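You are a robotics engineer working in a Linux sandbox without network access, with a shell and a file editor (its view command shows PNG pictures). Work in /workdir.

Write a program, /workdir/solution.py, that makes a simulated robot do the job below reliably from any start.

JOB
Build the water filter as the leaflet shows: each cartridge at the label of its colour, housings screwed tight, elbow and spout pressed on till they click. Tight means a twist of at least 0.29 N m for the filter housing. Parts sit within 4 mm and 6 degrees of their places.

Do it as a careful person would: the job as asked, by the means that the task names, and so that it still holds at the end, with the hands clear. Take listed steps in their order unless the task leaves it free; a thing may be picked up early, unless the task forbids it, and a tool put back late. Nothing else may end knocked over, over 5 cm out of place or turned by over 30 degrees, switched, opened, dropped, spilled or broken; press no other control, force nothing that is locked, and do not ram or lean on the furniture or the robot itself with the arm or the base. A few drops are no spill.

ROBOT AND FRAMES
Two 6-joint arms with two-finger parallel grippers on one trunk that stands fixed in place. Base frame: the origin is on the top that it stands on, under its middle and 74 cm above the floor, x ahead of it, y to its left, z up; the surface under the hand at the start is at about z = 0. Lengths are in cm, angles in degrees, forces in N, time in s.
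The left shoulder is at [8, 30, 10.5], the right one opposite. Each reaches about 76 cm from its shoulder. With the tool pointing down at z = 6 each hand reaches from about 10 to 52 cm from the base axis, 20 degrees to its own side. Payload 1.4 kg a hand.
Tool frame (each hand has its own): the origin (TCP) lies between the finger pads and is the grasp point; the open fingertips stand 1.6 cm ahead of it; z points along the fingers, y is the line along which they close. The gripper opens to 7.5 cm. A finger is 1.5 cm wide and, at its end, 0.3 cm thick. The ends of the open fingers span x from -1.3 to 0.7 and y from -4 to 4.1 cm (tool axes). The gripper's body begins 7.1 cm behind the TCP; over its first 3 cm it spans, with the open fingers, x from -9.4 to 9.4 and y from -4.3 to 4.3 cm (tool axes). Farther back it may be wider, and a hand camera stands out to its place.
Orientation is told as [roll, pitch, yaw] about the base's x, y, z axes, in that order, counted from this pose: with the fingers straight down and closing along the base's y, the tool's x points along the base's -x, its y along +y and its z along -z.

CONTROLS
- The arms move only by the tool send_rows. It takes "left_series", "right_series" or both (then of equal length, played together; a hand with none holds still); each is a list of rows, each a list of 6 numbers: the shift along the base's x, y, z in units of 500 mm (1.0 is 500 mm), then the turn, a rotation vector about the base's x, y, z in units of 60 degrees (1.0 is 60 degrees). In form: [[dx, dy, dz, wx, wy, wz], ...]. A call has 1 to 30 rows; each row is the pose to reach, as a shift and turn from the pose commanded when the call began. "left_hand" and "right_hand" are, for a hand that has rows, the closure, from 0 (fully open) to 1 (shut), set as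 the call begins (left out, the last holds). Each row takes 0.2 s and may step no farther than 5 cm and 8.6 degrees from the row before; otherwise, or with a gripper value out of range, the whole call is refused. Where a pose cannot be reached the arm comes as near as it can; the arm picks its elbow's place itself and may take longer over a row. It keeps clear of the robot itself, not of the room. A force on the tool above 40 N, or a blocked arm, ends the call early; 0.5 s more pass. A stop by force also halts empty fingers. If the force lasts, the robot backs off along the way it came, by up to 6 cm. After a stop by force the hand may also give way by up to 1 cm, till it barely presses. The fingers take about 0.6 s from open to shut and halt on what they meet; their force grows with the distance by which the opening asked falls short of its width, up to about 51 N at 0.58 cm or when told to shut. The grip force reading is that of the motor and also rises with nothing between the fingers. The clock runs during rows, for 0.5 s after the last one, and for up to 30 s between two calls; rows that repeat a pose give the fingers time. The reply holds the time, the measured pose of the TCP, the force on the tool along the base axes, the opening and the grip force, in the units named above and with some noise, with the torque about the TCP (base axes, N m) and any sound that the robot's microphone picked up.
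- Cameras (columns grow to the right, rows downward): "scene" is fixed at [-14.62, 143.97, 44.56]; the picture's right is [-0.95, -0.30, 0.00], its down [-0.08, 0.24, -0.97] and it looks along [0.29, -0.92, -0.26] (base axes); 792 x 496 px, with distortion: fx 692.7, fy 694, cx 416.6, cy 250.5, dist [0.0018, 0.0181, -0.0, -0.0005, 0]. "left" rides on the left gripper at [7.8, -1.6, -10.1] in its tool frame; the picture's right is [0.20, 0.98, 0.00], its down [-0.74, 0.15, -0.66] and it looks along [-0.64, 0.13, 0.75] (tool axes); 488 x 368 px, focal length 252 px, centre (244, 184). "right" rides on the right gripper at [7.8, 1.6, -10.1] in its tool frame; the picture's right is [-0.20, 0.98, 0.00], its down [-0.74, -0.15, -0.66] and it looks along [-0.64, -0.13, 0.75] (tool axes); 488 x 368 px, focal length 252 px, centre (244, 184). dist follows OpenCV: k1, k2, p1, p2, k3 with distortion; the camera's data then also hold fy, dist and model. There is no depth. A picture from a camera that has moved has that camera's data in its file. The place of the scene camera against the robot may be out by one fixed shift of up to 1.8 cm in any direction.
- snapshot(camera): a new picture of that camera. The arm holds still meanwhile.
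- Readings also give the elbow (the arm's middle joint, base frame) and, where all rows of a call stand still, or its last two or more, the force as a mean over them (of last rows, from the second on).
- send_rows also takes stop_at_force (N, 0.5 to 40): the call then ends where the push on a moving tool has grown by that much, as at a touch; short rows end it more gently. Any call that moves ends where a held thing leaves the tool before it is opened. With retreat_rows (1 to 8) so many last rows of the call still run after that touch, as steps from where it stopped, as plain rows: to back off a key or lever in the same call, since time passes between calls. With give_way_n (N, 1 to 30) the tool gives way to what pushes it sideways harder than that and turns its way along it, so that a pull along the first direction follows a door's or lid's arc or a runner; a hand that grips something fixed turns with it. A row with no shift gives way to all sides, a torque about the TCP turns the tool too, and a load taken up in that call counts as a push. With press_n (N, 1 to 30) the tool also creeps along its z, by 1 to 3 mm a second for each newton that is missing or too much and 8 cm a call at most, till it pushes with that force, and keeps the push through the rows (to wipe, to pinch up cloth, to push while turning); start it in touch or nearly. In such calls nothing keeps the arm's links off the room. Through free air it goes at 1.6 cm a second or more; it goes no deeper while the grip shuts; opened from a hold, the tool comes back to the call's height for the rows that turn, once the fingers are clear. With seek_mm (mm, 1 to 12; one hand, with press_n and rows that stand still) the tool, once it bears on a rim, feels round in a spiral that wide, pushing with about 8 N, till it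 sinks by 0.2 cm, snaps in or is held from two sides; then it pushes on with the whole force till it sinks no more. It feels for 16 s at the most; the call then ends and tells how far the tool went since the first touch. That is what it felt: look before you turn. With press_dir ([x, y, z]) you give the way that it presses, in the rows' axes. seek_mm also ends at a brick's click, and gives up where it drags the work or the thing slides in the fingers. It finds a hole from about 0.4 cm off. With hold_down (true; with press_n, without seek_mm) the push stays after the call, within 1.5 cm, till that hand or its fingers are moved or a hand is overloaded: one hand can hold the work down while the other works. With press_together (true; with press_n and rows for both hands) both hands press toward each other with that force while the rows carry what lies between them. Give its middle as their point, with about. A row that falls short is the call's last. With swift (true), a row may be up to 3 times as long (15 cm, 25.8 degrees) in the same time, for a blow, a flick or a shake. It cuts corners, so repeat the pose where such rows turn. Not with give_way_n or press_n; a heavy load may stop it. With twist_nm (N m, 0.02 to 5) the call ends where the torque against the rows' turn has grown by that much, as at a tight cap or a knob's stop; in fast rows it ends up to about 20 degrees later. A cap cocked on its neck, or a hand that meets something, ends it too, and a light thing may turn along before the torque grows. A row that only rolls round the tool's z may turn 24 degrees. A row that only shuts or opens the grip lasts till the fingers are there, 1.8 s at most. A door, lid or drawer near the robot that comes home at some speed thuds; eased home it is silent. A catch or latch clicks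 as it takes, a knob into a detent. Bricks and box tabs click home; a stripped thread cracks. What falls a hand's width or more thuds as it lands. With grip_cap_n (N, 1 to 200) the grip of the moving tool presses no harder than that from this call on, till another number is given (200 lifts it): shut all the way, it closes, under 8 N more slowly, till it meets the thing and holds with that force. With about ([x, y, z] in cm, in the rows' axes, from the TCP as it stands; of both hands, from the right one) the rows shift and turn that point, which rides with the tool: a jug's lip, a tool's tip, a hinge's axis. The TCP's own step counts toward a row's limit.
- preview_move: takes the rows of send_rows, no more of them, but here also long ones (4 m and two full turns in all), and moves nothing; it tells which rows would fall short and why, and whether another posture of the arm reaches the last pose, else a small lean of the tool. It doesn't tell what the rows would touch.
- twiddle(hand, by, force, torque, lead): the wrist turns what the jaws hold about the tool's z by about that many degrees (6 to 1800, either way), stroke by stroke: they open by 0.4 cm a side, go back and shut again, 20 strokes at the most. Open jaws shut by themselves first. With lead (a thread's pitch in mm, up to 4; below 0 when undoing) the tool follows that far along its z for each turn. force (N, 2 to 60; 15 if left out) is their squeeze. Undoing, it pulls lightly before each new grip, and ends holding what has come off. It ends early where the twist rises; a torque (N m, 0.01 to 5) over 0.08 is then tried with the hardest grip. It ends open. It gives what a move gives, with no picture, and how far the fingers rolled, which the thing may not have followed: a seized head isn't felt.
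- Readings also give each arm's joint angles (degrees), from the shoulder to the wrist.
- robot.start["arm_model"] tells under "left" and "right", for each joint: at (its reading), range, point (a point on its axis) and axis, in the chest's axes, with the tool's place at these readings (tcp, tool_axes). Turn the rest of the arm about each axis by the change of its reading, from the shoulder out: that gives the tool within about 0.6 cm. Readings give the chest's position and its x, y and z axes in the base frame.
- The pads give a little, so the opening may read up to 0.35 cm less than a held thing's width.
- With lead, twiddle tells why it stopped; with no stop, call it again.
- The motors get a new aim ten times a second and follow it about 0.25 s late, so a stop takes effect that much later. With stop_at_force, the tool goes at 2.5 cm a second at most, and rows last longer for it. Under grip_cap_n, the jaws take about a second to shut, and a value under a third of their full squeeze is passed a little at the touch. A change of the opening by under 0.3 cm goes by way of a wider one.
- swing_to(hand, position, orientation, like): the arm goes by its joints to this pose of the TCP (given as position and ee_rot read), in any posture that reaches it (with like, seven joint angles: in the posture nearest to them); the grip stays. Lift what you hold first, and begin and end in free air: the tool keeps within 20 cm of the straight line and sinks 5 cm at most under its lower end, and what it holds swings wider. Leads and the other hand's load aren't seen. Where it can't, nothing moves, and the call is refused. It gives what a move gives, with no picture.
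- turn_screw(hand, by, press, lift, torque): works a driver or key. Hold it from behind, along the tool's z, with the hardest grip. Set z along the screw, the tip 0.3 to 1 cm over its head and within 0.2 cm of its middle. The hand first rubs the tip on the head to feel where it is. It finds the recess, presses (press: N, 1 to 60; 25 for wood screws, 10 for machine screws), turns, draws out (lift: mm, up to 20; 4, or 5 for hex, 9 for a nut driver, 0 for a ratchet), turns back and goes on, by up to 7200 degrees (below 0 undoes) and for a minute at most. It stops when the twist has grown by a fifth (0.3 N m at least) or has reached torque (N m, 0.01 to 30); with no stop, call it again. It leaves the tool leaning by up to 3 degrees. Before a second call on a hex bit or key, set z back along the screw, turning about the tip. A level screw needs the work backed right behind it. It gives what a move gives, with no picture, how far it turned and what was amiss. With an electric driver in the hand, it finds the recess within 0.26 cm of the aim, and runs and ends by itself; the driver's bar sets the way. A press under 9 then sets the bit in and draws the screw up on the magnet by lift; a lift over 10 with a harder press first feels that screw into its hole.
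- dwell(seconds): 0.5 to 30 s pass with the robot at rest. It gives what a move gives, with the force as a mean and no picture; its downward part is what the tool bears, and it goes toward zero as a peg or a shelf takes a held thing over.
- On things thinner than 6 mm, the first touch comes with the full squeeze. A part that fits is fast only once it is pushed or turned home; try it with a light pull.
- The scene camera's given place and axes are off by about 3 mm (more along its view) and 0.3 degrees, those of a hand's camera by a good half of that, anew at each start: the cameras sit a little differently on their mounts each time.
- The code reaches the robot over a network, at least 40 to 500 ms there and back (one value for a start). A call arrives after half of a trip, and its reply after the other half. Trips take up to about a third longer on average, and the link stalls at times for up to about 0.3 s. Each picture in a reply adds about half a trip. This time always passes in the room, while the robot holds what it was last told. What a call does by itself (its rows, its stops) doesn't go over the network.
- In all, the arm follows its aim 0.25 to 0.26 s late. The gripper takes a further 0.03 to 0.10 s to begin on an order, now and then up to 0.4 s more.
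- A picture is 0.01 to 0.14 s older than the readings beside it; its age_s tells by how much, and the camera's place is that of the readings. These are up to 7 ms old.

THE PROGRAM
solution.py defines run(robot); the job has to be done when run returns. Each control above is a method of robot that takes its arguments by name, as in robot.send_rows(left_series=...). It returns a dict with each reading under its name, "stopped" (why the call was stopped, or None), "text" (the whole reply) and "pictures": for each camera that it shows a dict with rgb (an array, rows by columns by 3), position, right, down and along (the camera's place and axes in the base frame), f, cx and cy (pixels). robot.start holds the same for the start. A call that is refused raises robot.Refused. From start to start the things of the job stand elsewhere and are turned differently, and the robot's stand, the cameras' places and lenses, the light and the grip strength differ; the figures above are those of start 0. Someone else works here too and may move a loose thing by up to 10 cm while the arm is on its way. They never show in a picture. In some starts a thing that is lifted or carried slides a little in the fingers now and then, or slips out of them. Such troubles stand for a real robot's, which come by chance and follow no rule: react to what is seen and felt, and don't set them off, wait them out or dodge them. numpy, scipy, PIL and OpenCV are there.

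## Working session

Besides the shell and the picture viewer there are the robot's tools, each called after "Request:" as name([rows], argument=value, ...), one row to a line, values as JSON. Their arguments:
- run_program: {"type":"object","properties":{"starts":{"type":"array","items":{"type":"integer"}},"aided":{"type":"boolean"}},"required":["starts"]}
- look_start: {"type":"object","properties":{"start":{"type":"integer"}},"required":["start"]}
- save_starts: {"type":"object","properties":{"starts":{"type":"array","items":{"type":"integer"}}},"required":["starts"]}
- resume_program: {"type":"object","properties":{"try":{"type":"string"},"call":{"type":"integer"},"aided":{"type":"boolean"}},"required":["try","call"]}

Start 0 reads:
time: 0.0
left_position: [39.62, 29.6, 11.57]
left_ee_rot: [-0.3, 1.1, 0.0]
left_ft_force: [-0.4, 0.1, -0.6]
left_ft_torque: [-0.02, 0.0, 0.02]
left_width: 7.52
left_gripper_force: 0.1
left_joint angles: [0.5, 25.3, 0.0, 75.8, 80.0, 89.7, 0.5]
left_elbow: [19.31, 29.82, 34.47]
right_position: [39.75, -29.56, 12.07]
right_ee_rot: [0.3, 1.6, 0.0]
right_ft_force: [-0.6, 0.5, 0.5]
right_ft_torque: [0.02, -0.02, 0.01]
right_width: 7.48
right_gripper_force: 0.2
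right_joint angles: [0.5, 26.2, 0.0, 73.5, 81.9, 89.7, 0.5]
right_elbow: [19.72, -29.63, 34.23]
chest position: [0.0, 0.02, 10.48]
chest axes: [[1.0, 0.0, 0.0], [0.0, 1.0, 0.0], [0.0, 0.0, 1.0]]
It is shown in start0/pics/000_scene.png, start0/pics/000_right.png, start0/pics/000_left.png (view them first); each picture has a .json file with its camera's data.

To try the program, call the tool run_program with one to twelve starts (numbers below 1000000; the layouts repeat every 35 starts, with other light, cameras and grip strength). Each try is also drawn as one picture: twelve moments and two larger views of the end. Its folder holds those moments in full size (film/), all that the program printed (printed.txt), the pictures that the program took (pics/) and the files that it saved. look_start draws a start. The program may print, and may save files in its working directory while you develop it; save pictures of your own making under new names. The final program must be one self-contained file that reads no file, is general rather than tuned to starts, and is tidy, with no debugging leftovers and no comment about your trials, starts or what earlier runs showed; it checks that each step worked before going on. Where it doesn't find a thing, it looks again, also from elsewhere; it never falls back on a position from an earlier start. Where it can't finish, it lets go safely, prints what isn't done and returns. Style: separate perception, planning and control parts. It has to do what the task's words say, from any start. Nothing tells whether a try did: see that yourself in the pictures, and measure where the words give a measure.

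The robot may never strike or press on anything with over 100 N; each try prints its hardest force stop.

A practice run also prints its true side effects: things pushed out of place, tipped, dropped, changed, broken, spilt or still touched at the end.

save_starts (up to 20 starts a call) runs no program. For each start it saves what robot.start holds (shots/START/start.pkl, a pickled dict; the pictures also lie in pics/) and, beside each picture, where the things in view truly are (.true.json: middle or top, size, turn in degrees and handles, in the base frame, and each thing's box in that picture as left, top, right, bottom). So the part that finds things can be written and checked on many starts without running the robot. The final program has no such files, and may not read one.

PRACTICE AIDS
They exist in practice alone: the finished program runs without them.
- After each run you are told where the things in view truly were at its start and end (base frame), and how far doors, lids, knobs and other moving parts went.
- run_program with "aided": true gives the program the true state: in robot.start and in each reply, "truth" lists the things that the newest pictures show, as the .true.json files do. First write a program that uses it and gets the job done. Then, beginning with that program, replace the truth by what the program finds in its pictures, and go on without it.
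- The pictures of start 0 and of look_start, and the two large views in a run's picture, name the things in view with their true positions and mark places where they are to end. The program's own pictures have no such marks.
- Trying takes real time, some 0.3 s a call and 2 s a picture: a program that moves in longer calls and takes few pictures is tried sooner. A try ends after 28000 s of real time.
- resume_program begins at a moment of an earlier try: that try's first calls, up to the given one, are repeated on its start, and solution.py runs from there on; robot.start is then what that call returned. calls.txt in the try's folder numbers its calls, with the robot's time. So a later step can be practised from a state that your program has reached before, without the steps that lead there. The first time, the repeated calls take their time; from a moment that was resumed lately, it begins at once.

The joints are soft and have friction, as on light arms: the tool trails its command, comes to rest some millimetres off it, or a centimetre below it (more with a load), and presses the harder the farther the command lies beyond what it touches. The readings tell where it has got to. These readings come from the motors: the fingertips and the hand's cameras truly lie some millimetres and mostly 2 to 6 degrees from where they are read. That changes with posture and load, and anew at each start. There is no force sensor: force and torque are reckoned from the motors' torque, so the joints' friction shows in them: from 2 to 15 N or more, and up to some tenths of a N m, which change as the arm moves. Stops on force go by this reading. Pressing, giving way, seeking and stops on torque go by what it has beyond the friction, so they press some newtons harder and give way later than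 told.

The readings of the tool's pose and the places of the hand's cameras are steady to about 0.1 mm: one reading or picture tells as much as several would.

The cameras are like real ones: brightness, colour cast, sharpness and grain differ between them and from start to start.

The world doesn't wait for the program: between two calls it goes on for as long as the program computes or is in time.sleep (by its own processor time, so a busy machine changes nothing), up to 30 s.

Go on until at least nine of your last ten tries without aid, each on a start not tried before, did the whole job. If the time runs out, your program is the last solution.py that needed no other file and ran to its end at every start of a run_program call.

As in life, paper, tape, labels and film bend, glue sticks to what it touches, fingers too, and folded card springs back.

```bash
cd /workdir; ls -laR . | head -50; cat start0/pics/*.json; nproc; free -g
```

```text
.:
total 16
drwxr-xr-x  4 agent agent 4096 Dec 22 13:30 .
drwxr-xr-x 22 root  root  4096 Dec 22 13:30 ..
drwxr-xr-x  2 agent agent 4096 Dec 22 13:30 pics
drwxr-xr-x  3 agent agent 4096 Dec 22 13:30 start0

./pics:
total 8
drwxr-xr-x 2 agent agent 4096 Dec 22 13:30 .
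drwxr-xr-x 4 agent agent 4096 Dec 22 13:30 ..

./start0:
total 12
drwxr-xr-x 3 agent agent 4096 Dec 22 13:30 .
drwxr-xr-x 4 agent agent 4096 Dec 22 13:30 ..
drwxr-xr-x 2 agent agent 4096 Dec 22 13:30 pics

./start0/pics:
total 916
drwxr-xr-x 2 agent agent   4096 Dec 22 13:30 .
drwxr-xr-x 3 agent agent   4096 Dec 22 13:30 ..
-rw-r--r-- 1 agent agent    195 Jan  1  1970 000_left.json
-rw-r--r-- 1 agent agent 231403 Jan  1  1970 000_left.png
-rw-r--r-- 1 agent agent    198 Jan  1  1970 000_right.json
-rw-r--r-- 1 agent agent 197749 Jan  1  1970 000_right.png
-rw-r--r-- 1 agent agent    273 Jan  1  1970 000_scene.json
-rw-r--r-- 1 agent agent 482164 Jan  1  1970 000_scene.png
{"position": [32.01, 27.96, 21.88], "right": [-0.2029, 0.9792, -0.0028], "down": [0.7522, 0.1578, 0.6398], "along": [0.627, 0.1277, -0.7685], "f": 251.7, "cx": 244.0, "cy": 184.0, "age_s": 0.131}{"position": [32.24, -28.07, 22.44], "right": [0.2043, 0.9789, -0.0025], "down": [0.7572, -0.1564, 0.6341], "along": [0.6204, -0.1315, -0.7732], "f": 251.7, "cx": 244.0, "cy": 184.0, "age_s": 0.137}{"position": [-14.62, 143.97, 44.56], "right": [-0.9542, -0.2991, 0.0], "down": [-0.0765, 0.244, -0.9667], "along": [0.2892, -0.9225, -0.2558], "f": 692.7, "cx": 416.6, "cy": 250.5, "fy": 694.0, "dist": [0.0018, 0.0181, -0.0, -0.0005, 0], "model": "radial", "age_s": 0.104}2
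               total        used        free      shared  buff/cache   available
Mem:               3           0           3           0           0           3
Swap:              0           0           0
```

View /workdir/start0/pics/000_scene.png

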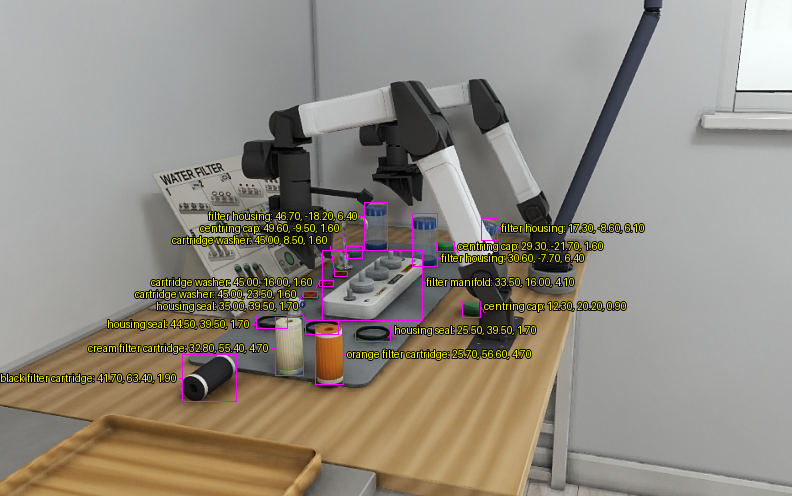

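View /workdir/start0/pics/000_right.png

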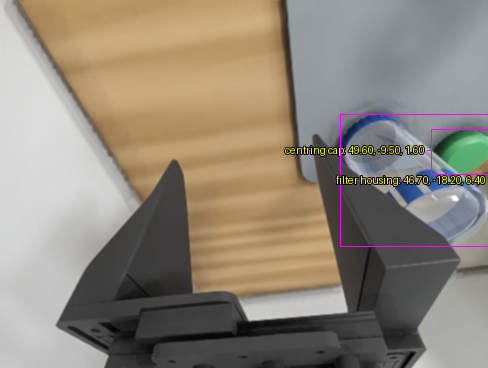

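View /workdir/start0/pics/000_left.png

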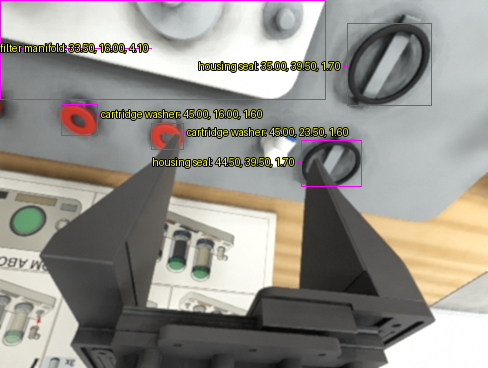

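Request:
save_starts(starts=[0,1,2,3,4,5,6,7,8,9,10,11,12,13,14,15,16,17,18,19])

```text
shots/0: start.pkl, pics/000_scene.true.json, pics/000_right.true.json, pics/000_left.true.json
shots/1: start.pkl, pics/000_scene.true.json, pics/000_right.true.json, pics/000_left.true.json
shots/2: start.pkl, pics/000_scene.true.json, pics/000_right.true.json, pics/000_left.true.json
shots/3: start.pkl, pics/000_scene.true.json, pics/000_right.true.json, pics/000_left.true.json
shots/4: start.pkl, pics/000_scene.true.json, pics/000_right.true.json, pics/000_left.true.json
shots/5: start.pkl, pics/000_scene.true.json, pics/000_right.true.json, pics/000_left.true.json
shots/6: start.pkl, pics/000_scene.true.json, pics/000_right.true.json, pics/000_left.true.json
shots/7: start.pkl, pics/000_scene.true.json, pics/000_right.true.json, pics/000_left.true.json
shots/8: start.pkl, pics/000_scene.true.json, pics/000_right.true.json, pics/000_left.true.json
shots/9: start.pkl, pics/000_scene.true.json, pics/000_right.true.json, pics/000_left.true.json
shots/10: start.pkl, pics/000_scene.true.json, pics/000_right.true.json, pics/000_left.true.json
shots/11: start.pkl, pics/000_scene.true.json, pics/000_right.true.json, pics/000_left.true.json
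shots/12: start.pkl, pics/000_scene.true.json, pics/000_right.true.json, pics/000_left.true.json
shots/13: start.pkl, pics/000_scene.true.json, pics/000_right.true.json, pics/000_left.true.json
shots/14: start.pkl, pics/000_scene.true.json, pics/000_right.true.json, pics/000_left.true.json
shots/15: start.pkl, pics/000_scene.true.json, pics/000_right.true.json, pics/000_left.true.json
shots/16: start.pkl, pics/000_scene.true.json, pics/000_right.true.json, pics/000_left.true.json
shots/17: start.pkl, pics/000_scene.true.json, pics/000_right.true.json, pics/000_left.true.json
shots/18: start.pkl, pics/000_scene.true.json, pics/000_right.true.json, pics/000_left.true.json
shots/19: start.pkl, pics/000_scene.true.json, pics/000_right.true.json, pics/000_left.true.json
```

```bash
cd /workdir; ls -R shots | head -40; cat shots/0/pics/*scene*.true.json; python3 -c "import cv2, scipy, numpy, sys; print(cv2.__version__, scipy.__version__, numpy.__version__, sys.version)"; pip list 2>/dev/null
```

```text
shots:
0
1
10
11
12
13
14
15
16
17
18
19
2
3
4
5
6
7
8
9

shots/0:
pics
start.pkl

shots/0/pics:
000_left.json
000_left.png
000_left.true.json
000_right.json
000_right.png
000_right.true.json
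000_scene.json
000_scene.png
000_scene.true.json

shots/1:
pics
start.pkl
{"time_s": 0.0, "things": [{"name": "filter manifold", "centre": [33.5, 16.0, 4.1], "size": [33.0, 10.4, 6.8], "yaw": -90.0, "tilt": 0, "foot_top_z": [0.7, 7.5], "box": [322, 250, 422, 320]}, {"name": "housing seal", "centre": [25.5, 39.5, 1.7], "size": [5.8, 5.8, 0.5], "yaw": -90.0, "tilt": 0, "foot_top_z": [1.4, 1.9], "box": [355, 325, 390, 341]}, {"name": "cartridge washer", "centre": [45.0, 23.5, 1.6], "size": [2.8, 2.7, 0.4], "yaw": -90.0, "tilt": 0, "foot_top_z": [1.4, 1.9], "box": [303, 291, 317, 297]}, {"name": "cream filter cartridge", "centre": [32.8, 55.4, 4.7], "size": [3.8, 3.8, 8.0], "yaw": 103.0, "tilt": 0, "foot_top_z": [0.7, 8.7], "box": [275, 317, 303, 375]}, {"name": "centring cap", "centre": [12.3, 20.2, 0.9], "size": [4.6, 4.6, 1.8], "yaw": 179.0, "tilt": 0, "foot_top_z": [0.0, 1.8], "box": [462, 301, 480, 317]}, {"name": "housing seal", "centre": [35.0, 39.5, 1.7], "size": [5.8, 5.8, 0.5], "yaw": -90.0, "tilt": 0, "foot_top_z": [1.4, 1.9], "box": [305, 320, 338, 334]}, {"name": "cartridge washer", "centre": [45.0, 16.0, 1.6], "size": [2.8, 2.7, 0.4], "yaw": -90.0, "tilt": 0, "foot_top_z": [1.4, 1.9], "box": [319, 280, 333, 286]}, {"name": "black filter cartridge", "centre": [41.7, 63.4, 1.9], "size": [3.8, 3.8, 8.0], "yaw": 0.0, "tilt": 90, "foot_top_z": [-0.6, 4.4], "box": [182, 354, 236, 401]}, {"name": "centring cap", "centre": [29.3, -21.7, 1.6], "size": [4.6, 4.6, 1.8], "yaw": 90.0, "tilt": 0, "foot_top_z": [0.7, 2.5], "box": [436, 241, 454, 251]}, {"name": "housing seal", "centre": [44.5, 39.5, 1.7], "size": [5.8, 5.8, 0.5], "yaw": -90.0, "tilt": 0, "foot_top_z": [1.4, 1.9], "box": [256, 315, 287, 328]}, {"name": "cartridge washer", "centre": [45.0, 8.5, 1.6], "size": [2.8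, 2.7, 0.4], "yaw": -90.0, "tilt": 0, "foot_top_z": [1.4, 1.9], "box": [334, 271, 347, 276]}, {"name": "orange filter cartridge", "centre": [25.7, 56.6, 4.7], "size": [3.8, 3.8, 8.0], "yaw": -173.0, "tilt": 0, "foot_top_z": [0.7, 8.7], "box": [315, 325, 343, 384]}, {"name": "centring cap", "centre": [49.6, -9.5, 1.6], "size": [4.6, 4.6, 1.8], "yaw": 101.0, "tilt": 0, "foot_top_z": [0.7, 2.5], "box": [346, 246, 362, 258]}, {"name": "filter housing", "centre": [17.3, -8.6, 6.1], "size": [5.6, 5.6, 11.4], "yaw": -75.0, "tilt": 9, "foot_top_z": [-0.1, 12.3], "box": [481, 218, 497, 240]}, {"name": "filter housing", "centre": [30.6, -7.7, 6.4], "size": [5.6, 5.6, 11.4], "yaw": 26.0, "tilt": 0, "foot_top_z": [0.7, 12.2], "box": [412, 213, 437, 266]}, {"name": "filter housing", "centre": [46.7, -18.2, 6.4], "size": [5.6, 5.6, 11.4], "yaw": -147.0, "tilt": 0, "foot_top_z": [0.7, 12.2], "box": [364, 202, 387, 250]}]}4.12.0 1.16.1 2.3.5 3.13.15 (main, Aug  5 2026, 12:25:43) [GCC 15.3.0]
```

```bash
cd /workdir; cat > dump.py <<'E'
import json,sys,glob
for s in map(int,sys.argv[1:]):
    seen={}
    for c in ('scene','left','right'):
        d=json.load(open(f'shots/{s}/pics/000_{c}.true.json'))
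        for t in d['things']:
            k=(t['name'],tuple(t.get('centre',t.get('top'))))
            seen.setdefault(k,[t,[]])[1].append(c[0])
    print('== start',s)
    for k in sorted(seen):
        t,c=seen[k]
        print('  ',k[0],k[1],t['size'],t['yaw'],t['tilt'],t['foot_top_z'],''.join(c),{a:b for a,b in t.items() if a not in('name','centre','size','yaw','tilt','foot_top_z','box')} or '')
E
python3 dump.py 0 1 2 3 4 5; python3 -c "
import pickle
d=pickle.load(open('shots/0/start.pkl','rb'))
for k,v in d.items():
    if k=='pictures':
        for c,p in v.items(): print(c,{a:(b if a!='rgb' else b.shape) for a,b in p.items()})
    else: print(k,repr(v))
"
```

```text
== start 0
   black filter cartridge (41.7, 63.4, 1.9) [3.8, 3.8, 8.0] 0.0 90 [-0.6, 4.4] slr 
   cartridge washer (45.0, 8.5, 1.6) [2.8, 2.7, 0.4] -90.0 0 [1.4, 1.9] slr 
   cartridge washer (45.0, 16.0, 1.6) [2.8, 2.7, 0.4] -90.0 0 [1.4, 1.9] slr 
   cartridge washer (45.0, 23.5, 1.6) [2.8, 2.7, 0.4] -90.0 0 [1.4, 1.9] slr 
   centring cap (12.3, 20.2, 0.9) [4.6, 4.6, 1.8] 179.0 0 [0.0, 1.8] slr 
   centring cap (29.3, -21.7, 1.6) [4.6, 4.6, 1.8] 90.0 0 [0.7, 2.5] slr 
   centring cap (49.6, -9.5, 1.6) [4.6, 4.6, 1.8] 101.0 0 [0.7, 2.5] slr 
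   cream filter cartridge (32.8, 55.4, 4.7) [3.8, 3.8, 8.0] 103.0 0 [0.7, 8.7] slr 
   filter housing (17.3, -8.6, 6.1) [5.6, 5.6, 11.4] -75.0 9 [-0.1, 12.3] slr 
   filter housing (30.6, -7.7, 6.4) [5.6, 5.6, 11.4] 26.0 0 [0.7, 12.2] slr 
   filter housing (46.7, -18.2, 6.4) [5.6, 5.6, 11.4] -147.0 0 [0.7, 12.2] slr 
   filter manifold (33.5, 16.0, 4.1) [33.0, 10.4, 6.8] -90.0 0 [0.7, 7.5] slr 
   housing seal (25.5, 39.5, 1.7) [5.8, 5.8, 0.5] -90.0 0 [1.4, 1.9] slr 
   housing seal (35.0, 39.5, 1.7) [5.8, 5.8, 0.5] -90.0 0 [1.4, 1.9] slr 
   housing seal (44.5, 39.5, 1.7) [5.8, 5.8, 0.5] -90.0 0 [1.4, 1.9] slr 
   orange filter cartridge (25.7, 56.6, 4.7) [3.8, 3.8, 8.0] -173.0 0 [0.7, 8.7] slr 
== start 1
   black filter cartridge (40.9, 39.8, 4.7) [3.8, 3.8, 8.0] 28.0 0 [0.7, 8.7] slr 
   cartridge washer (45.0, -1.5, 1.6) [2.8, 2.7, 0.4] -90.0 0 [1.4, 1.9] slr 
   cartridge washer (45.0, 6.0, 1.6) [2.8, 2.7, 0.4] -90.0 0 [1.4, 1.9] slr 
   cartridge washer (45.0, 13.5, 1.6) [2.8, 2.7, 0.4] -90.0 0 [1.4, 1.9] slr 
   centring cap (15.2, -9.8, 0.9) [4.6, 4.6, 1.8] 147.0 0 [0.0, 1.8] slr 
   centring cap (16.2, -1.4, 0.9) [4.6, 4.6, 1.8] 55.0 0 [0.0, 1.8] slr 
   centring cap (59.3, -19.9, 0.9) [4.6, 4.6, 1.8] 168.0 0 [0.0, 1.8] slr 
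   cream filter cartridge (29.1, 38.6, 4.7) [3.8, 3.8, 8.0] -76.0 0 [0.7, 8.7] slr 
   filter housing (35.3, -21.7, 6.4) [5.6, 5.6, 11.4] -106.0 0 [0.7, 12.2] slr 
   filter housing (37.4, -31.2, 6.5) [5.6, 5.6, 11.4] -33.0 2 [0.7, 12.3] slr 
   filter housing (43.5, -16.7, 6.4) [5.6, 5.6, 11.4] -103.0 0 [0.7, 12.2] slr 
   filter manifold (33.5, 6.0, 4.1) [33.0, 10.4, 6.8] -90.0 0 [0.7, 7.5] slr 
   housing seal (25.5, 29.5, 1.7) [5.8, 5.8, 0.5] -90.0 0 [1.4, 1.9] slr 
   housing seal (35.0, 29.5, 1.7) [5.8, 5.8, 0.5] -90.0 0 [1.4, 1.9] slr 
   housing seal (44.5, 29.5, 1.7) [5.8, 5.8, 0.5] -90.0 0 [1.4, 1.9] slr 
   orange filter cartridge (22.4, 36.6, 4.7) [3.8, 3.8, 8.0] -161.0 0 [0.7, 8.7] slr 
== start 2
   black filter cartridge (44.8, 55.9, 4.7) [3.8, 3.8, 8.0] -109.0 0 [0.7, 8.7] slr 
   cartridge washer (45.0, 8.5, 1.6) [2.8, 2.7, 0.4] -90.0 0 [1.4, 1.9] slr 
   cartridge washer (45.0, 16.0, 1.6) [2.8, 2.7, 0.4] -90.0 0 [1.4, 1.9] slr 
   cartridge washer (45.0, 23.5, 1.6) [2.8, 2.7, 0.4] -90.0 0 [1.4, 1.9] slr 
   centring cap (23.4, -21.2, 1.6) [4.6, 4.6, 1.8] 128.0 0 [0.7, 2.5] slr 
   centring cap (25.6, -8.1, 1.6) [4.6, 4.6, 1.8] 144.0 0 [0.7, 2.5] slr 
   centring cap (42.6, -22.7, 1.6) [4.6, 4.6, 1.8] -16.0 0 [0.7, 2.5] slr 
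   cream filter cartridge (23.4, 62.0, 1.9) [3.8, 3.8, 8.0] 0.0 90 [-0.6, 4.4] slr 
   filter housing (11.9, -10.7, 5.7) [5.6, 5.6, 11.4] -175.0 0 [0.0, 11.5] slr 
   filter housing (34.2, -10.8, 6.4) [5.6, 5.6, 11.4] 14.0 0 [0.7, 12.2] slr 
   filter housing (44.5, -14.0, 6.4) [5.6, 5.6, 11.4] -90.0 0 [0.7, 12.2] slr 
   filter manifold (24.5, 15.1, 4.1) [33.0, 10.4, 6.8] 117.0 0 [0.7, 7.5] slr 
   housing seal (25.5, 39.5, 1.7) [5.8, 5.8, 0.5] -90.0 0 [1.4, 1.9] slr 
   housing seal (35.0, 39.5, 1.7) [5.8, 5.8, 0.5] -90.0 0 [1.4, 1.9] slr 
   housing seal (44.5, 39.5, 1.7) [5.8, 5.8, 0.5] -90.0 0 [1.4, 1.9] slr 
   orange filter cartridge (27.8, 51.7, 4.7) [3.8, 3.8, 8.0] 73.0 0 [0.7, 8.7] slr 
== start 3
   black filter cartridge (43.5, 50.4, 4.7) [3.8, 3.8, 8.0] 71.0 0 [0.7, 8.7] slr 
   cartridge washer (45.0, 11.0, 1.6) [2.8, 2.7, 0.4] -90.0 0 [1.4, 1.9] slr 
   cartridge washer (45.0, 18.5, 1.6) [2.8, 2.7, 0.4] -90.0 0 [1.4, 1.9] slr 
   centring cap (11.4, -1.6, 0.9) [4.6, 4.6, 1.8] 115.0 0 [0.0, 1.8] slr 
   centring cap (37.3, -12.4, 1.6) [4.6, 4.6, 1.8] 162.0 0 [0.7, 2.5] slr 
   centring cap (43.5, -26.8, 1.6) [4.6, 4.6, 1.8] -179.0 0 [0.7, 2.5] slr 
   cream filter cartridge (31.7, 44.1, 4.7) [3.8, 3.8, 8.0] 122.0 0 [0.7, 8.7] slr 
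   filter housing (22.6, -23.5, 6.4) [5.6, 5.6, 11.4] -32.0 0 [0.7, 12.2] slr 
   filter housing (36.6, -23.0, 6.4) [5.6, 5.6, 11.4] -80.0 0 [0.7, 12.2] slr 
   filter housing (59.1, -15.9, 5.7) [5.6, 5.6, 11.4] 26.0 0 [0.0, 11.5] slr 
   filter manifold (27.6, 11.4, 4.1) [33.0, 10.4, 6.8] -89.0 0 [0.7, 7.5] slr 
   housing seal (25.5, 34.5, 1.7) [5.8, 5.8, 0.5] -90.0 0 [1.4, 1.9] slr 
   housing seal (35.0, 34.5, 1.7) [5.8, 5.8, 0.5] -90.0 0 [1.4, 1.9] slr 
   housing seal (44.5, 34.5, 1.7) [5.8, 5.8, 0.5] -90.0 0 [1.4, 1.9] slr 
   inlet elbow (50.2, 23.8, 2.4) [3.5, 2.3, 3.4] -95.0 0 [0.7, 4.1] slr 
   orange filter cartridge (13.8, 41.1, 4.0) [3.8, 3.8, 8.0] 31.0 0 [0.0, 8.0] slr 
== start 4
   black filter cartridge (33.3, 59.6, 4.0) [3.8, 3.8, 8.0] -4.0 0 [0.0, 8.0] slr 
   cartridge washer (40.0, 8.5, 1.6) [2.8, 2.7, 0.4] -90.0 0 [1.4, 1.9] slr 
   cartridge washer (40.0, 16.0, 1.6) [2.8, 2.7, 0.4] -90.0 0 [1.4, 1.9] slr 
   cartridge washer (40.0, 23.5, 1.6) [2.8, 2.7, 0.4] -90.0 0 [1.4, 1.9] slr 
   centring cap (16.4, -5.0, 1.6) [4.6, 4.6, 1.8] 91.0 0 [0.7, 2.5] slr 
   centring cap (27.8, -2.6, 1.6) [4.6, 4.6, 1.8] -167.0 0 [0.7, 2.5] slr 
   centring cap (39.6, -21.2, 1.6) [4.6, 4.6, 1.8] -168.0 0 [0.7, 2.5] slr 
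   cream filter cartridge (25.8, 53.0, 4.7) [3.8, 3.8, 8.0] -172.0 0 [0.7, 8.7] slr 
   filter housing (17.6, -19.6, 6.4) [5.6, 5.6, 11.4] -170.0 0 [0.7, 12.2] slr 
   filter housing (28.7, -17.1, 6.4) [5.6, 5.6, 11.4] -24.0 0 [0.7, 12.2] slr 
   filter housing (54.9, -13.6, 2.8) [5.6, 5.6, 11.4] 91.0 90 [-0.5, 6.1] slr 
   filter manifold (24.0, 18.8, 4.1) [33.0, 10.4, 6.8] -90.0 0 [0.7, 7.5] slr 
   housing seal (20.5, 39.5, 1.7) [5.8, 5.8, 0.5] -90.0 0 [1.4, 1.9] slr 
   housing seal (30.0, 39.5, 1.7) [5.8, 5.8, 0.5] -90.0 0 [1.4, 1.9] slr 
   housing seal (39.5, 39.5, 1.7) [5.8, 5.8, 0.5] -90.0 0 [1.4, 1.9] slr 
   orange filter cartridge (11.1, 40.1, 4.0) [3.8, 3.8, 8.0] 68.0 0 [0.0, 8.0] slr 
== start 5
   black filter cartridge (51.1, 48.5, 1.9) [3.8, 3.8, 8.0] 91.0 90 [-0.4, 4.1] slr 
   cartridge washer (40.0, 8.5, 1.6) [2.8, 2.7, 0.4] -90.0 0 [1.4, 1.9] slr 
   cartridge washer (40.0, 16.0, 1.6) [2.8, 2.7, 0.4] -90.0 0 [1.4, 1.9] slr 
   cartridge washer (40.0, 23.5, 1.6) [2.8, 2.7, 0.4] -90.0 0 [1.4, 1.9] slr 
   centring cap (19.3, -5.5, 1.6) [4.6, 4.6, 1.8] -90.0 0 [0.7, 2.5] slr 
   centring cap (35.6, -23.8, 1.6) [4.6, 4.6, 1.8] -170.0 0 [0.7, 2.5] slr 
   centring cap (42.7, -12.1, 1.6) [4.6, 4.6, 1.8] -20.0 0 [0.7, 2.5] slr 
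   cream filter cartridge (28.1, 53.1, 4.7) [3.8, 3.8, 8.0] -147.0 0 [0.7, 8.7] slr 
   filter housing (11.0, -8.3, 5.7) [5.6, 5.6, 11.4] 165.0 0 [0.0, 11.5] slr 
   filter housing (25.0, -19.5, 6.4) [5.6, 5.6, 11.4] 134.0 0 [0.7, 12.2] slr 
   filter housing (30.0, -7.8, 6.4) [5.6, 5.6, 11.4] 72.0 0 [0.7, 12.2] slr 
   filter manifold (21.9, 15.6, 4.1) [33.0, 10.4, 6.8] 104.0 0 [0.7, 7.5] slr 
   housing seal (20.5, 39.5, 1.7) [5.8, 5.8, 0.5] -90.0 0 [1.4, 1.9] slr 
   housing seal (30.0, 39.5, 1.7) [5.8, 5.8, 0.5] -90.0 0 [1.4, 1.9] slr 
   housing seal (39.5, 39.5, 1.7) [5.8, 5.8, 0.5] -90.0 0 [1.4, 1.9] slr 
   orange filter cartridge (20.8, 56.1, 4.7) [3.8, 3.8, 8.0] -105.0 0 [0.7, 8.7] slr 
stopped None
text 'time: 0.0\nleft_position: [39.62, 29.6, 11.57]\nleft_ee_rot: [-0.3, 1.1, 0.0]\nleft_ft_force: [-0.4, 0.1, -0.6]\nleft_ft_torque: [-0.02, 0.0, 0.02]\nleft_width: 7.52\nleft_gripper_force: 0.1\nleft_joint angles: [0.5, 25.3, 0.0, 75.8, 80.0, 89.7, 0.5]\nleft_elbow: [19.31, 29.82, 34.47]\nright_position: [39.75, -29.56, 12.07]\nright_ee_rot: [0.3, 1.6, 0.0]\nright_ft_force: [-0.6, 0.5, 0.5]\nright_ft_torque: [0.02, -0.02, 0.01]\nright_width: 7.48\nright_gripper_force: 0.2\nright_joint angles: [0.5, 26.2, 0.0, 73.5, 81.9, 89.7, 0.5]\nright_elbow: [19.72, -29.63, 34.23]\nchest position: [0.0, 0.02, 10.48]\nchest axes: [[1.0, 0.0, 0.0], [0.0, 1.0, 0.0], [0.0, 0.0, 1.0]]'
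time 0.0
left_position [39.62, 29.6, 11.57]
left_ee_rot [-0.3, 1.1, 0.0]
left_ft_force [-0.4, 0.1, -0.6]
left_ft_torque [-0.02, 0.0, 0.02]
left_width 7.52
left_gripper_force 0.1
left_joint angles [0.5, 25.3, 0.0, 75.8, 80.0, 89.7, 0.5]
left_elbow [19.31, 29.82, 34.47]
right_position [39.75, -29.56, 12.07]
right_ee_rot [0.3, 1.6, 0.0]
right_ft_force [-0.6, 0.5, 0.5]
right_ft_torque [0.02, -0.02, 0.01]
right_width 7.48
right_gripper_force 0.2
right_joint angles [0.5, 26.2, 0.0, 73.5, 81.9, 89.7, 0.5]
right_elbow [19.72, -29.63, 34.23]
chest position [0.0, 0.02, 10.48]
chest axes [[1.0, 0.0, 0.0], [0.0, 1.0, 0.0], [0.0, 0.0, 1.0]]
scene {'position': array([-14.62, 143.97,  44.56]), 'right': array([-0.9542, -0.2991,  0.    ]), 'down': array([-0.0765,  0.244 , -0.9667]), 'along': array([ 0.2892, -0.9225, -0.2558]), 'f': 692.7, 'cx': 416.6, 'cy': 250.5, 'fy': 694.0, 'dist': array([ 0.0018,  0.0181, -0.    , -0.0005,  0.    ]), 'model': 'radial', 'age_s': 0.104, 'rgb': (496, 792, 3)}
right {'position': array([ 32.24, -28.07,  22.44]), 'right': array([ 0.2043,  0.9789, -0.0025]), 'down': array([ 0.7572, -0.1564,  0.6341]), 'along': array([ 0.6204, -0.1315, -0.7732]), 'f': 251.7, 'cx': 244.0, 'cy': 184.0, 'age_s': 0.137, 'rgb': (368, 488, 3)}
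left {'position': array([32.01, 27.96, 21.88]), 'right': array([-0.2029,  0.9792, -0.0028]), 'down': array([0.7522, 0.1578, 0.6398]), 'along': array([ 0.627 ,  0.1277, -0.7685]), 'f': 251.7, 'cx': 244.0, 'cy': 184.0, 'age_s': 0.131, 'rgb': (368, 488, 3)}
arm_model {'left': {'at': [0.47, 25.33, 0.0, 75.8, 79.99, 89.66, 0.5], 'range': [[-148.0, 173.0], [-88.0, 118.0], [0.0, 0.0], [2.0, 175.0], [-88.0, 88.0], [2.0, 178.0], [-118.0, 118.0]], 'point': [[6.0, 30.0, -4.09], [8.0, 29.98, 0.0], [8.0, 29.98, 0.0], [19.3, 29.89, 23.87], [44.49, 29.68, 25.02], [48.3, 29.65, 17.55], [44.28, 29.67, 14.09]], 'axis': [[0.0, 0.0, -1.0], [0.0082, 1.0, 0.0], [0.0, 0.0, 0.0], [0.0082, 1.0, 0.0], [0.0082, 1.0, 0.0], [0.9998, -0.0082, -0.0196], [0.0196, 0.0058, 0.9998]], 'slides': [False, False, False, False, False, False, False], 'tcp': [39.62, 29.59, 1.08], 'tool_axes': [[-0.9998, -0.0006, 0.0196], [-0.0008, 1.0, -0.0057], [-0.0196, -0.0058, -0.9998]]}, 'right': {'at': [0.5, 26.21, 0.0, 73.49, 81.89, 89.69, 0.54], 'range': [[-148.0, 173.0], [-88.0, 118.0], [0.0, 0.0], [2.0, 175.0], [-88.0, 88.0], [2.0, 178.0], [-118.0, 118.0]], 'point': [[6.0, -30.0, -4.09], [8.0, -29.98, 0.0], [8.0, -29.98, 0.0], [19.66, -29.88, 23.69], [44.82, -29.66, 25.47], [48.56, -29.63, 17.97], [44.52, -29.64, 14.55]], 'axis': [[0.0, 0.0, 1.0], [-0.0088, 1.0, 0.0], [0.0, 0.0, 0.0], [-0.0088, 1.0, 0.0], [-0.0088, 1.0, 0.0], [-0.9996, -0.0088, 0.0278], [-0.0278, 0.0052, -0.9996]], 'slides': [False, False, False, False, False, False, False], 'tcp': [39.75, -29.57, 1.57], 'tool_axes': [[-0.9996, 0.0007, 0.0278], [0.0009, 1.0, 0.0052], [-0.0278, 0.0052, -0.9996]]}}
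```

```bash
cd /workdir; mkdir -p v; python3 -c "
from PIL import Image
im=Image.open('shots/0/pics/000_scene.png').crop((140,140,520,410)).resize((1520,1080),Image.LANCZOS); im.save('v/a.png')
W=Image.new('RGB',(1584,1488))
for i,s in enumerate(range(1,7)):
    W.paste(Image.open(f'shots/{s}/pics/000_scene.png'),((i%2)*792,(i//2)*496))
W.save('v/b.png')
"
```

```text
(no output)
```

View /workdir/v/a.png

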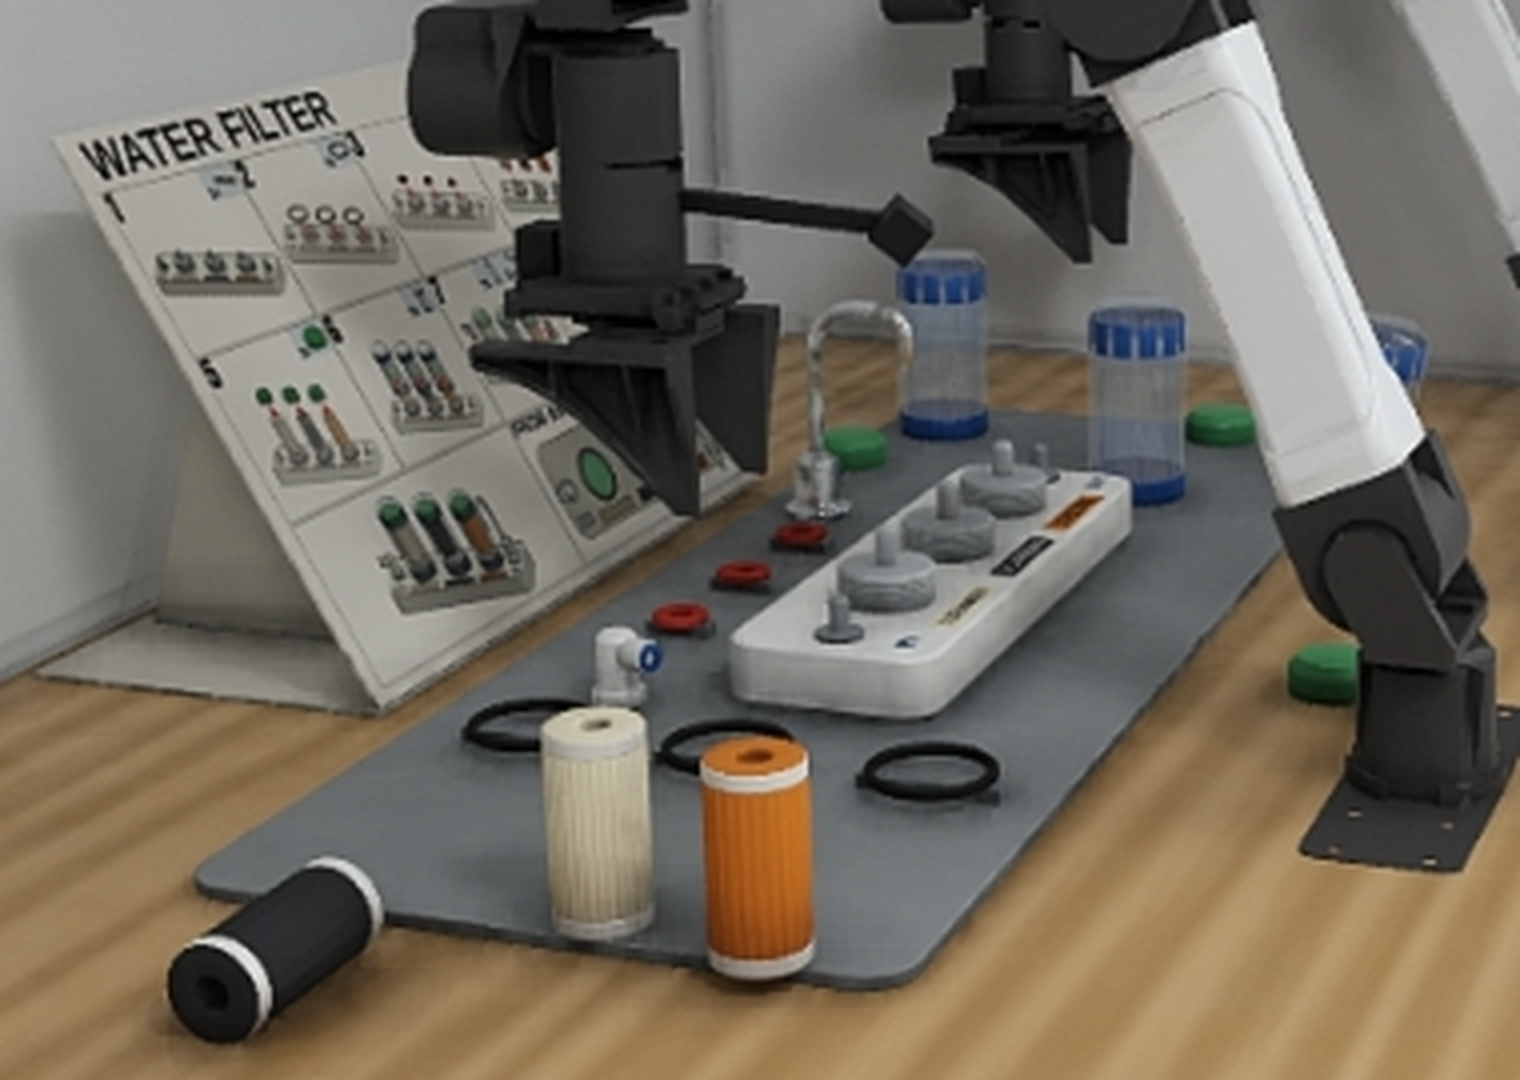

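View /workdir/v/b.png

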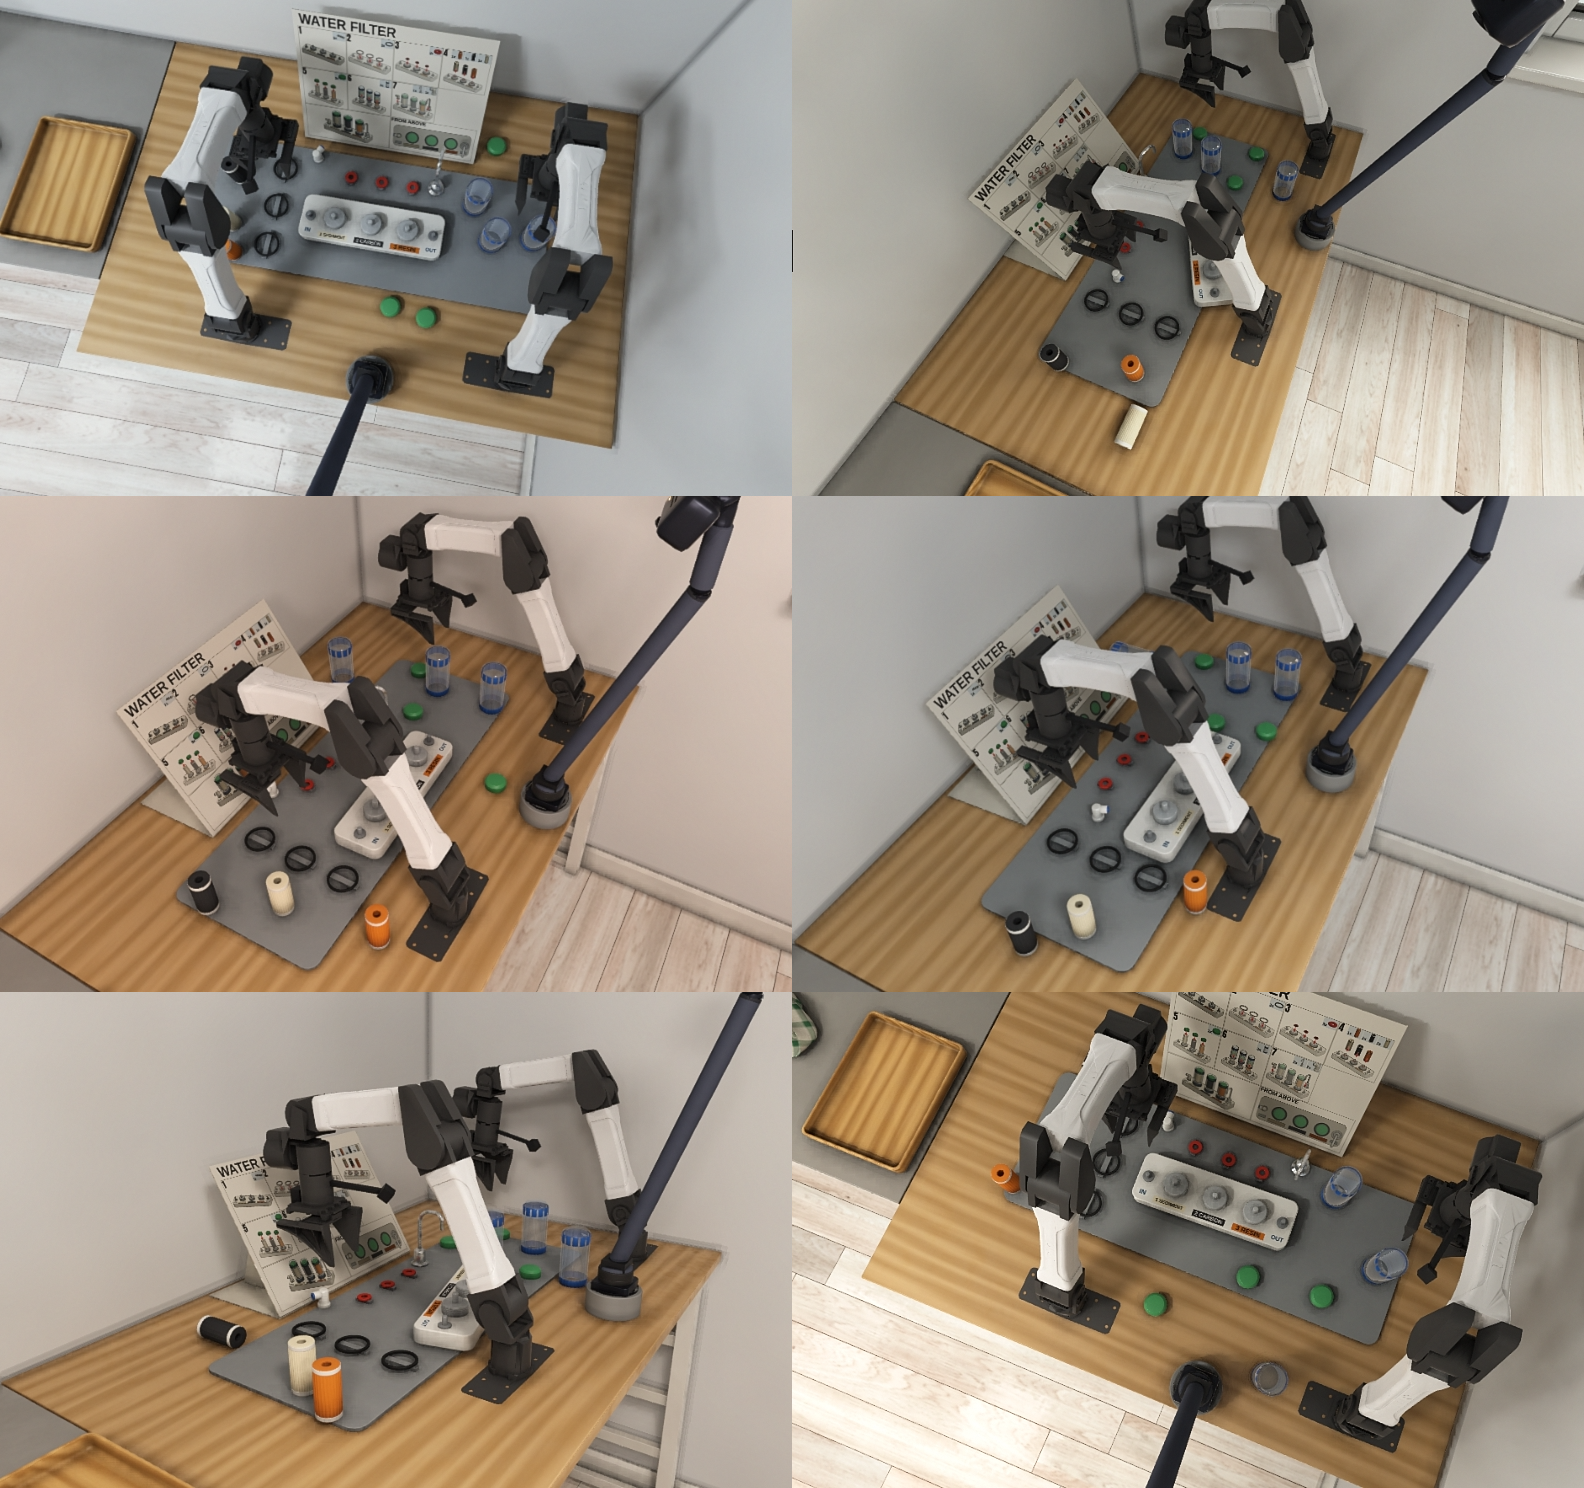

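Request:
save_starts(starts=[20,21,22,23,24,25,26,27,28,29,30,31,32,33,34,35,36,37,38,39])

```text
shots/20: start.pkl, pics/000_scene.true.json, pics/000_right.true.json, pics/000_left.true.json
shots/21: start.pkl, pics/000_scene.true.json, pics/000_right.true.json, pics/000_left.true.json
shots/22: start.pkl, pics/000_scene.true.json, pics/000_right.true.json, pics/000_left.true.json
shots/23: start.pkl, pics/000_scene.true.json, pics/000_right.true.json, pics/000_left.true.json
shots/24: start.pkl, pics/000_scene.true.json, pics/000_right.true.json, pics/000_left.true.json
shots/25: start.pkl, pics/000_scene.true.json, pics/000_right.true.json, pics/000_left.true.json
shots/26: start.pkl, pics/000_scene.true.json, pics/000_right.true.json, pics/000_left.true.json
shots/27: start.pkl, pics/000_scene.true.json, pics/000_right.true.json, pics/000_left.true.json
shots/28: start.pkl, pics/000_scene.true.json, pics/000_right.true.json, pics/000_left.true.json
shots/29: start.pkl, pics/000_scene.true.json, pics/000_right.true.json, pics/000_left.true.json
shots/30: start.pkl, pics/000_scene.true.json, pics/000_right.true.json, pics/000_left.true.json
shots/31: start.pkl, pics/000_scene.true.json, pics/000_right.true.json, pics/000_left.true.json
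shots/32: start.pkl, pics/000_scene.true.json, pics/000_right.true.json, pics/000_left.true.json
shots/33: start.pkl, pics/000_scene.true.json, pics/000_right.true.json, pics/000_left.true.json
shots/34: start.pkl, pics/000_scene.true.json, pics/000_right.true.json, pics/000_left.true.json
shots/35: start.pkl, pics/000_scene.true.json, pics/000_right.true.json, pics/000_left.true.json
shots/36: start.pkl, pics/000_scene.true.json, pics/000_right.true.json, pics/000_left.true.json
shots/37: start.pkl, pics/000_scene.true.json, pics/000_right.true.json, pics/000_left.true.json
shots/38: start.pkl, pics/000_scene.true.json, pics/000_right.true.json, pics/000_left.true.json
shots/39: start.pkl, pics/000_scene.true.json, pics/000_right.true.json, pics/000_left.true.json
```

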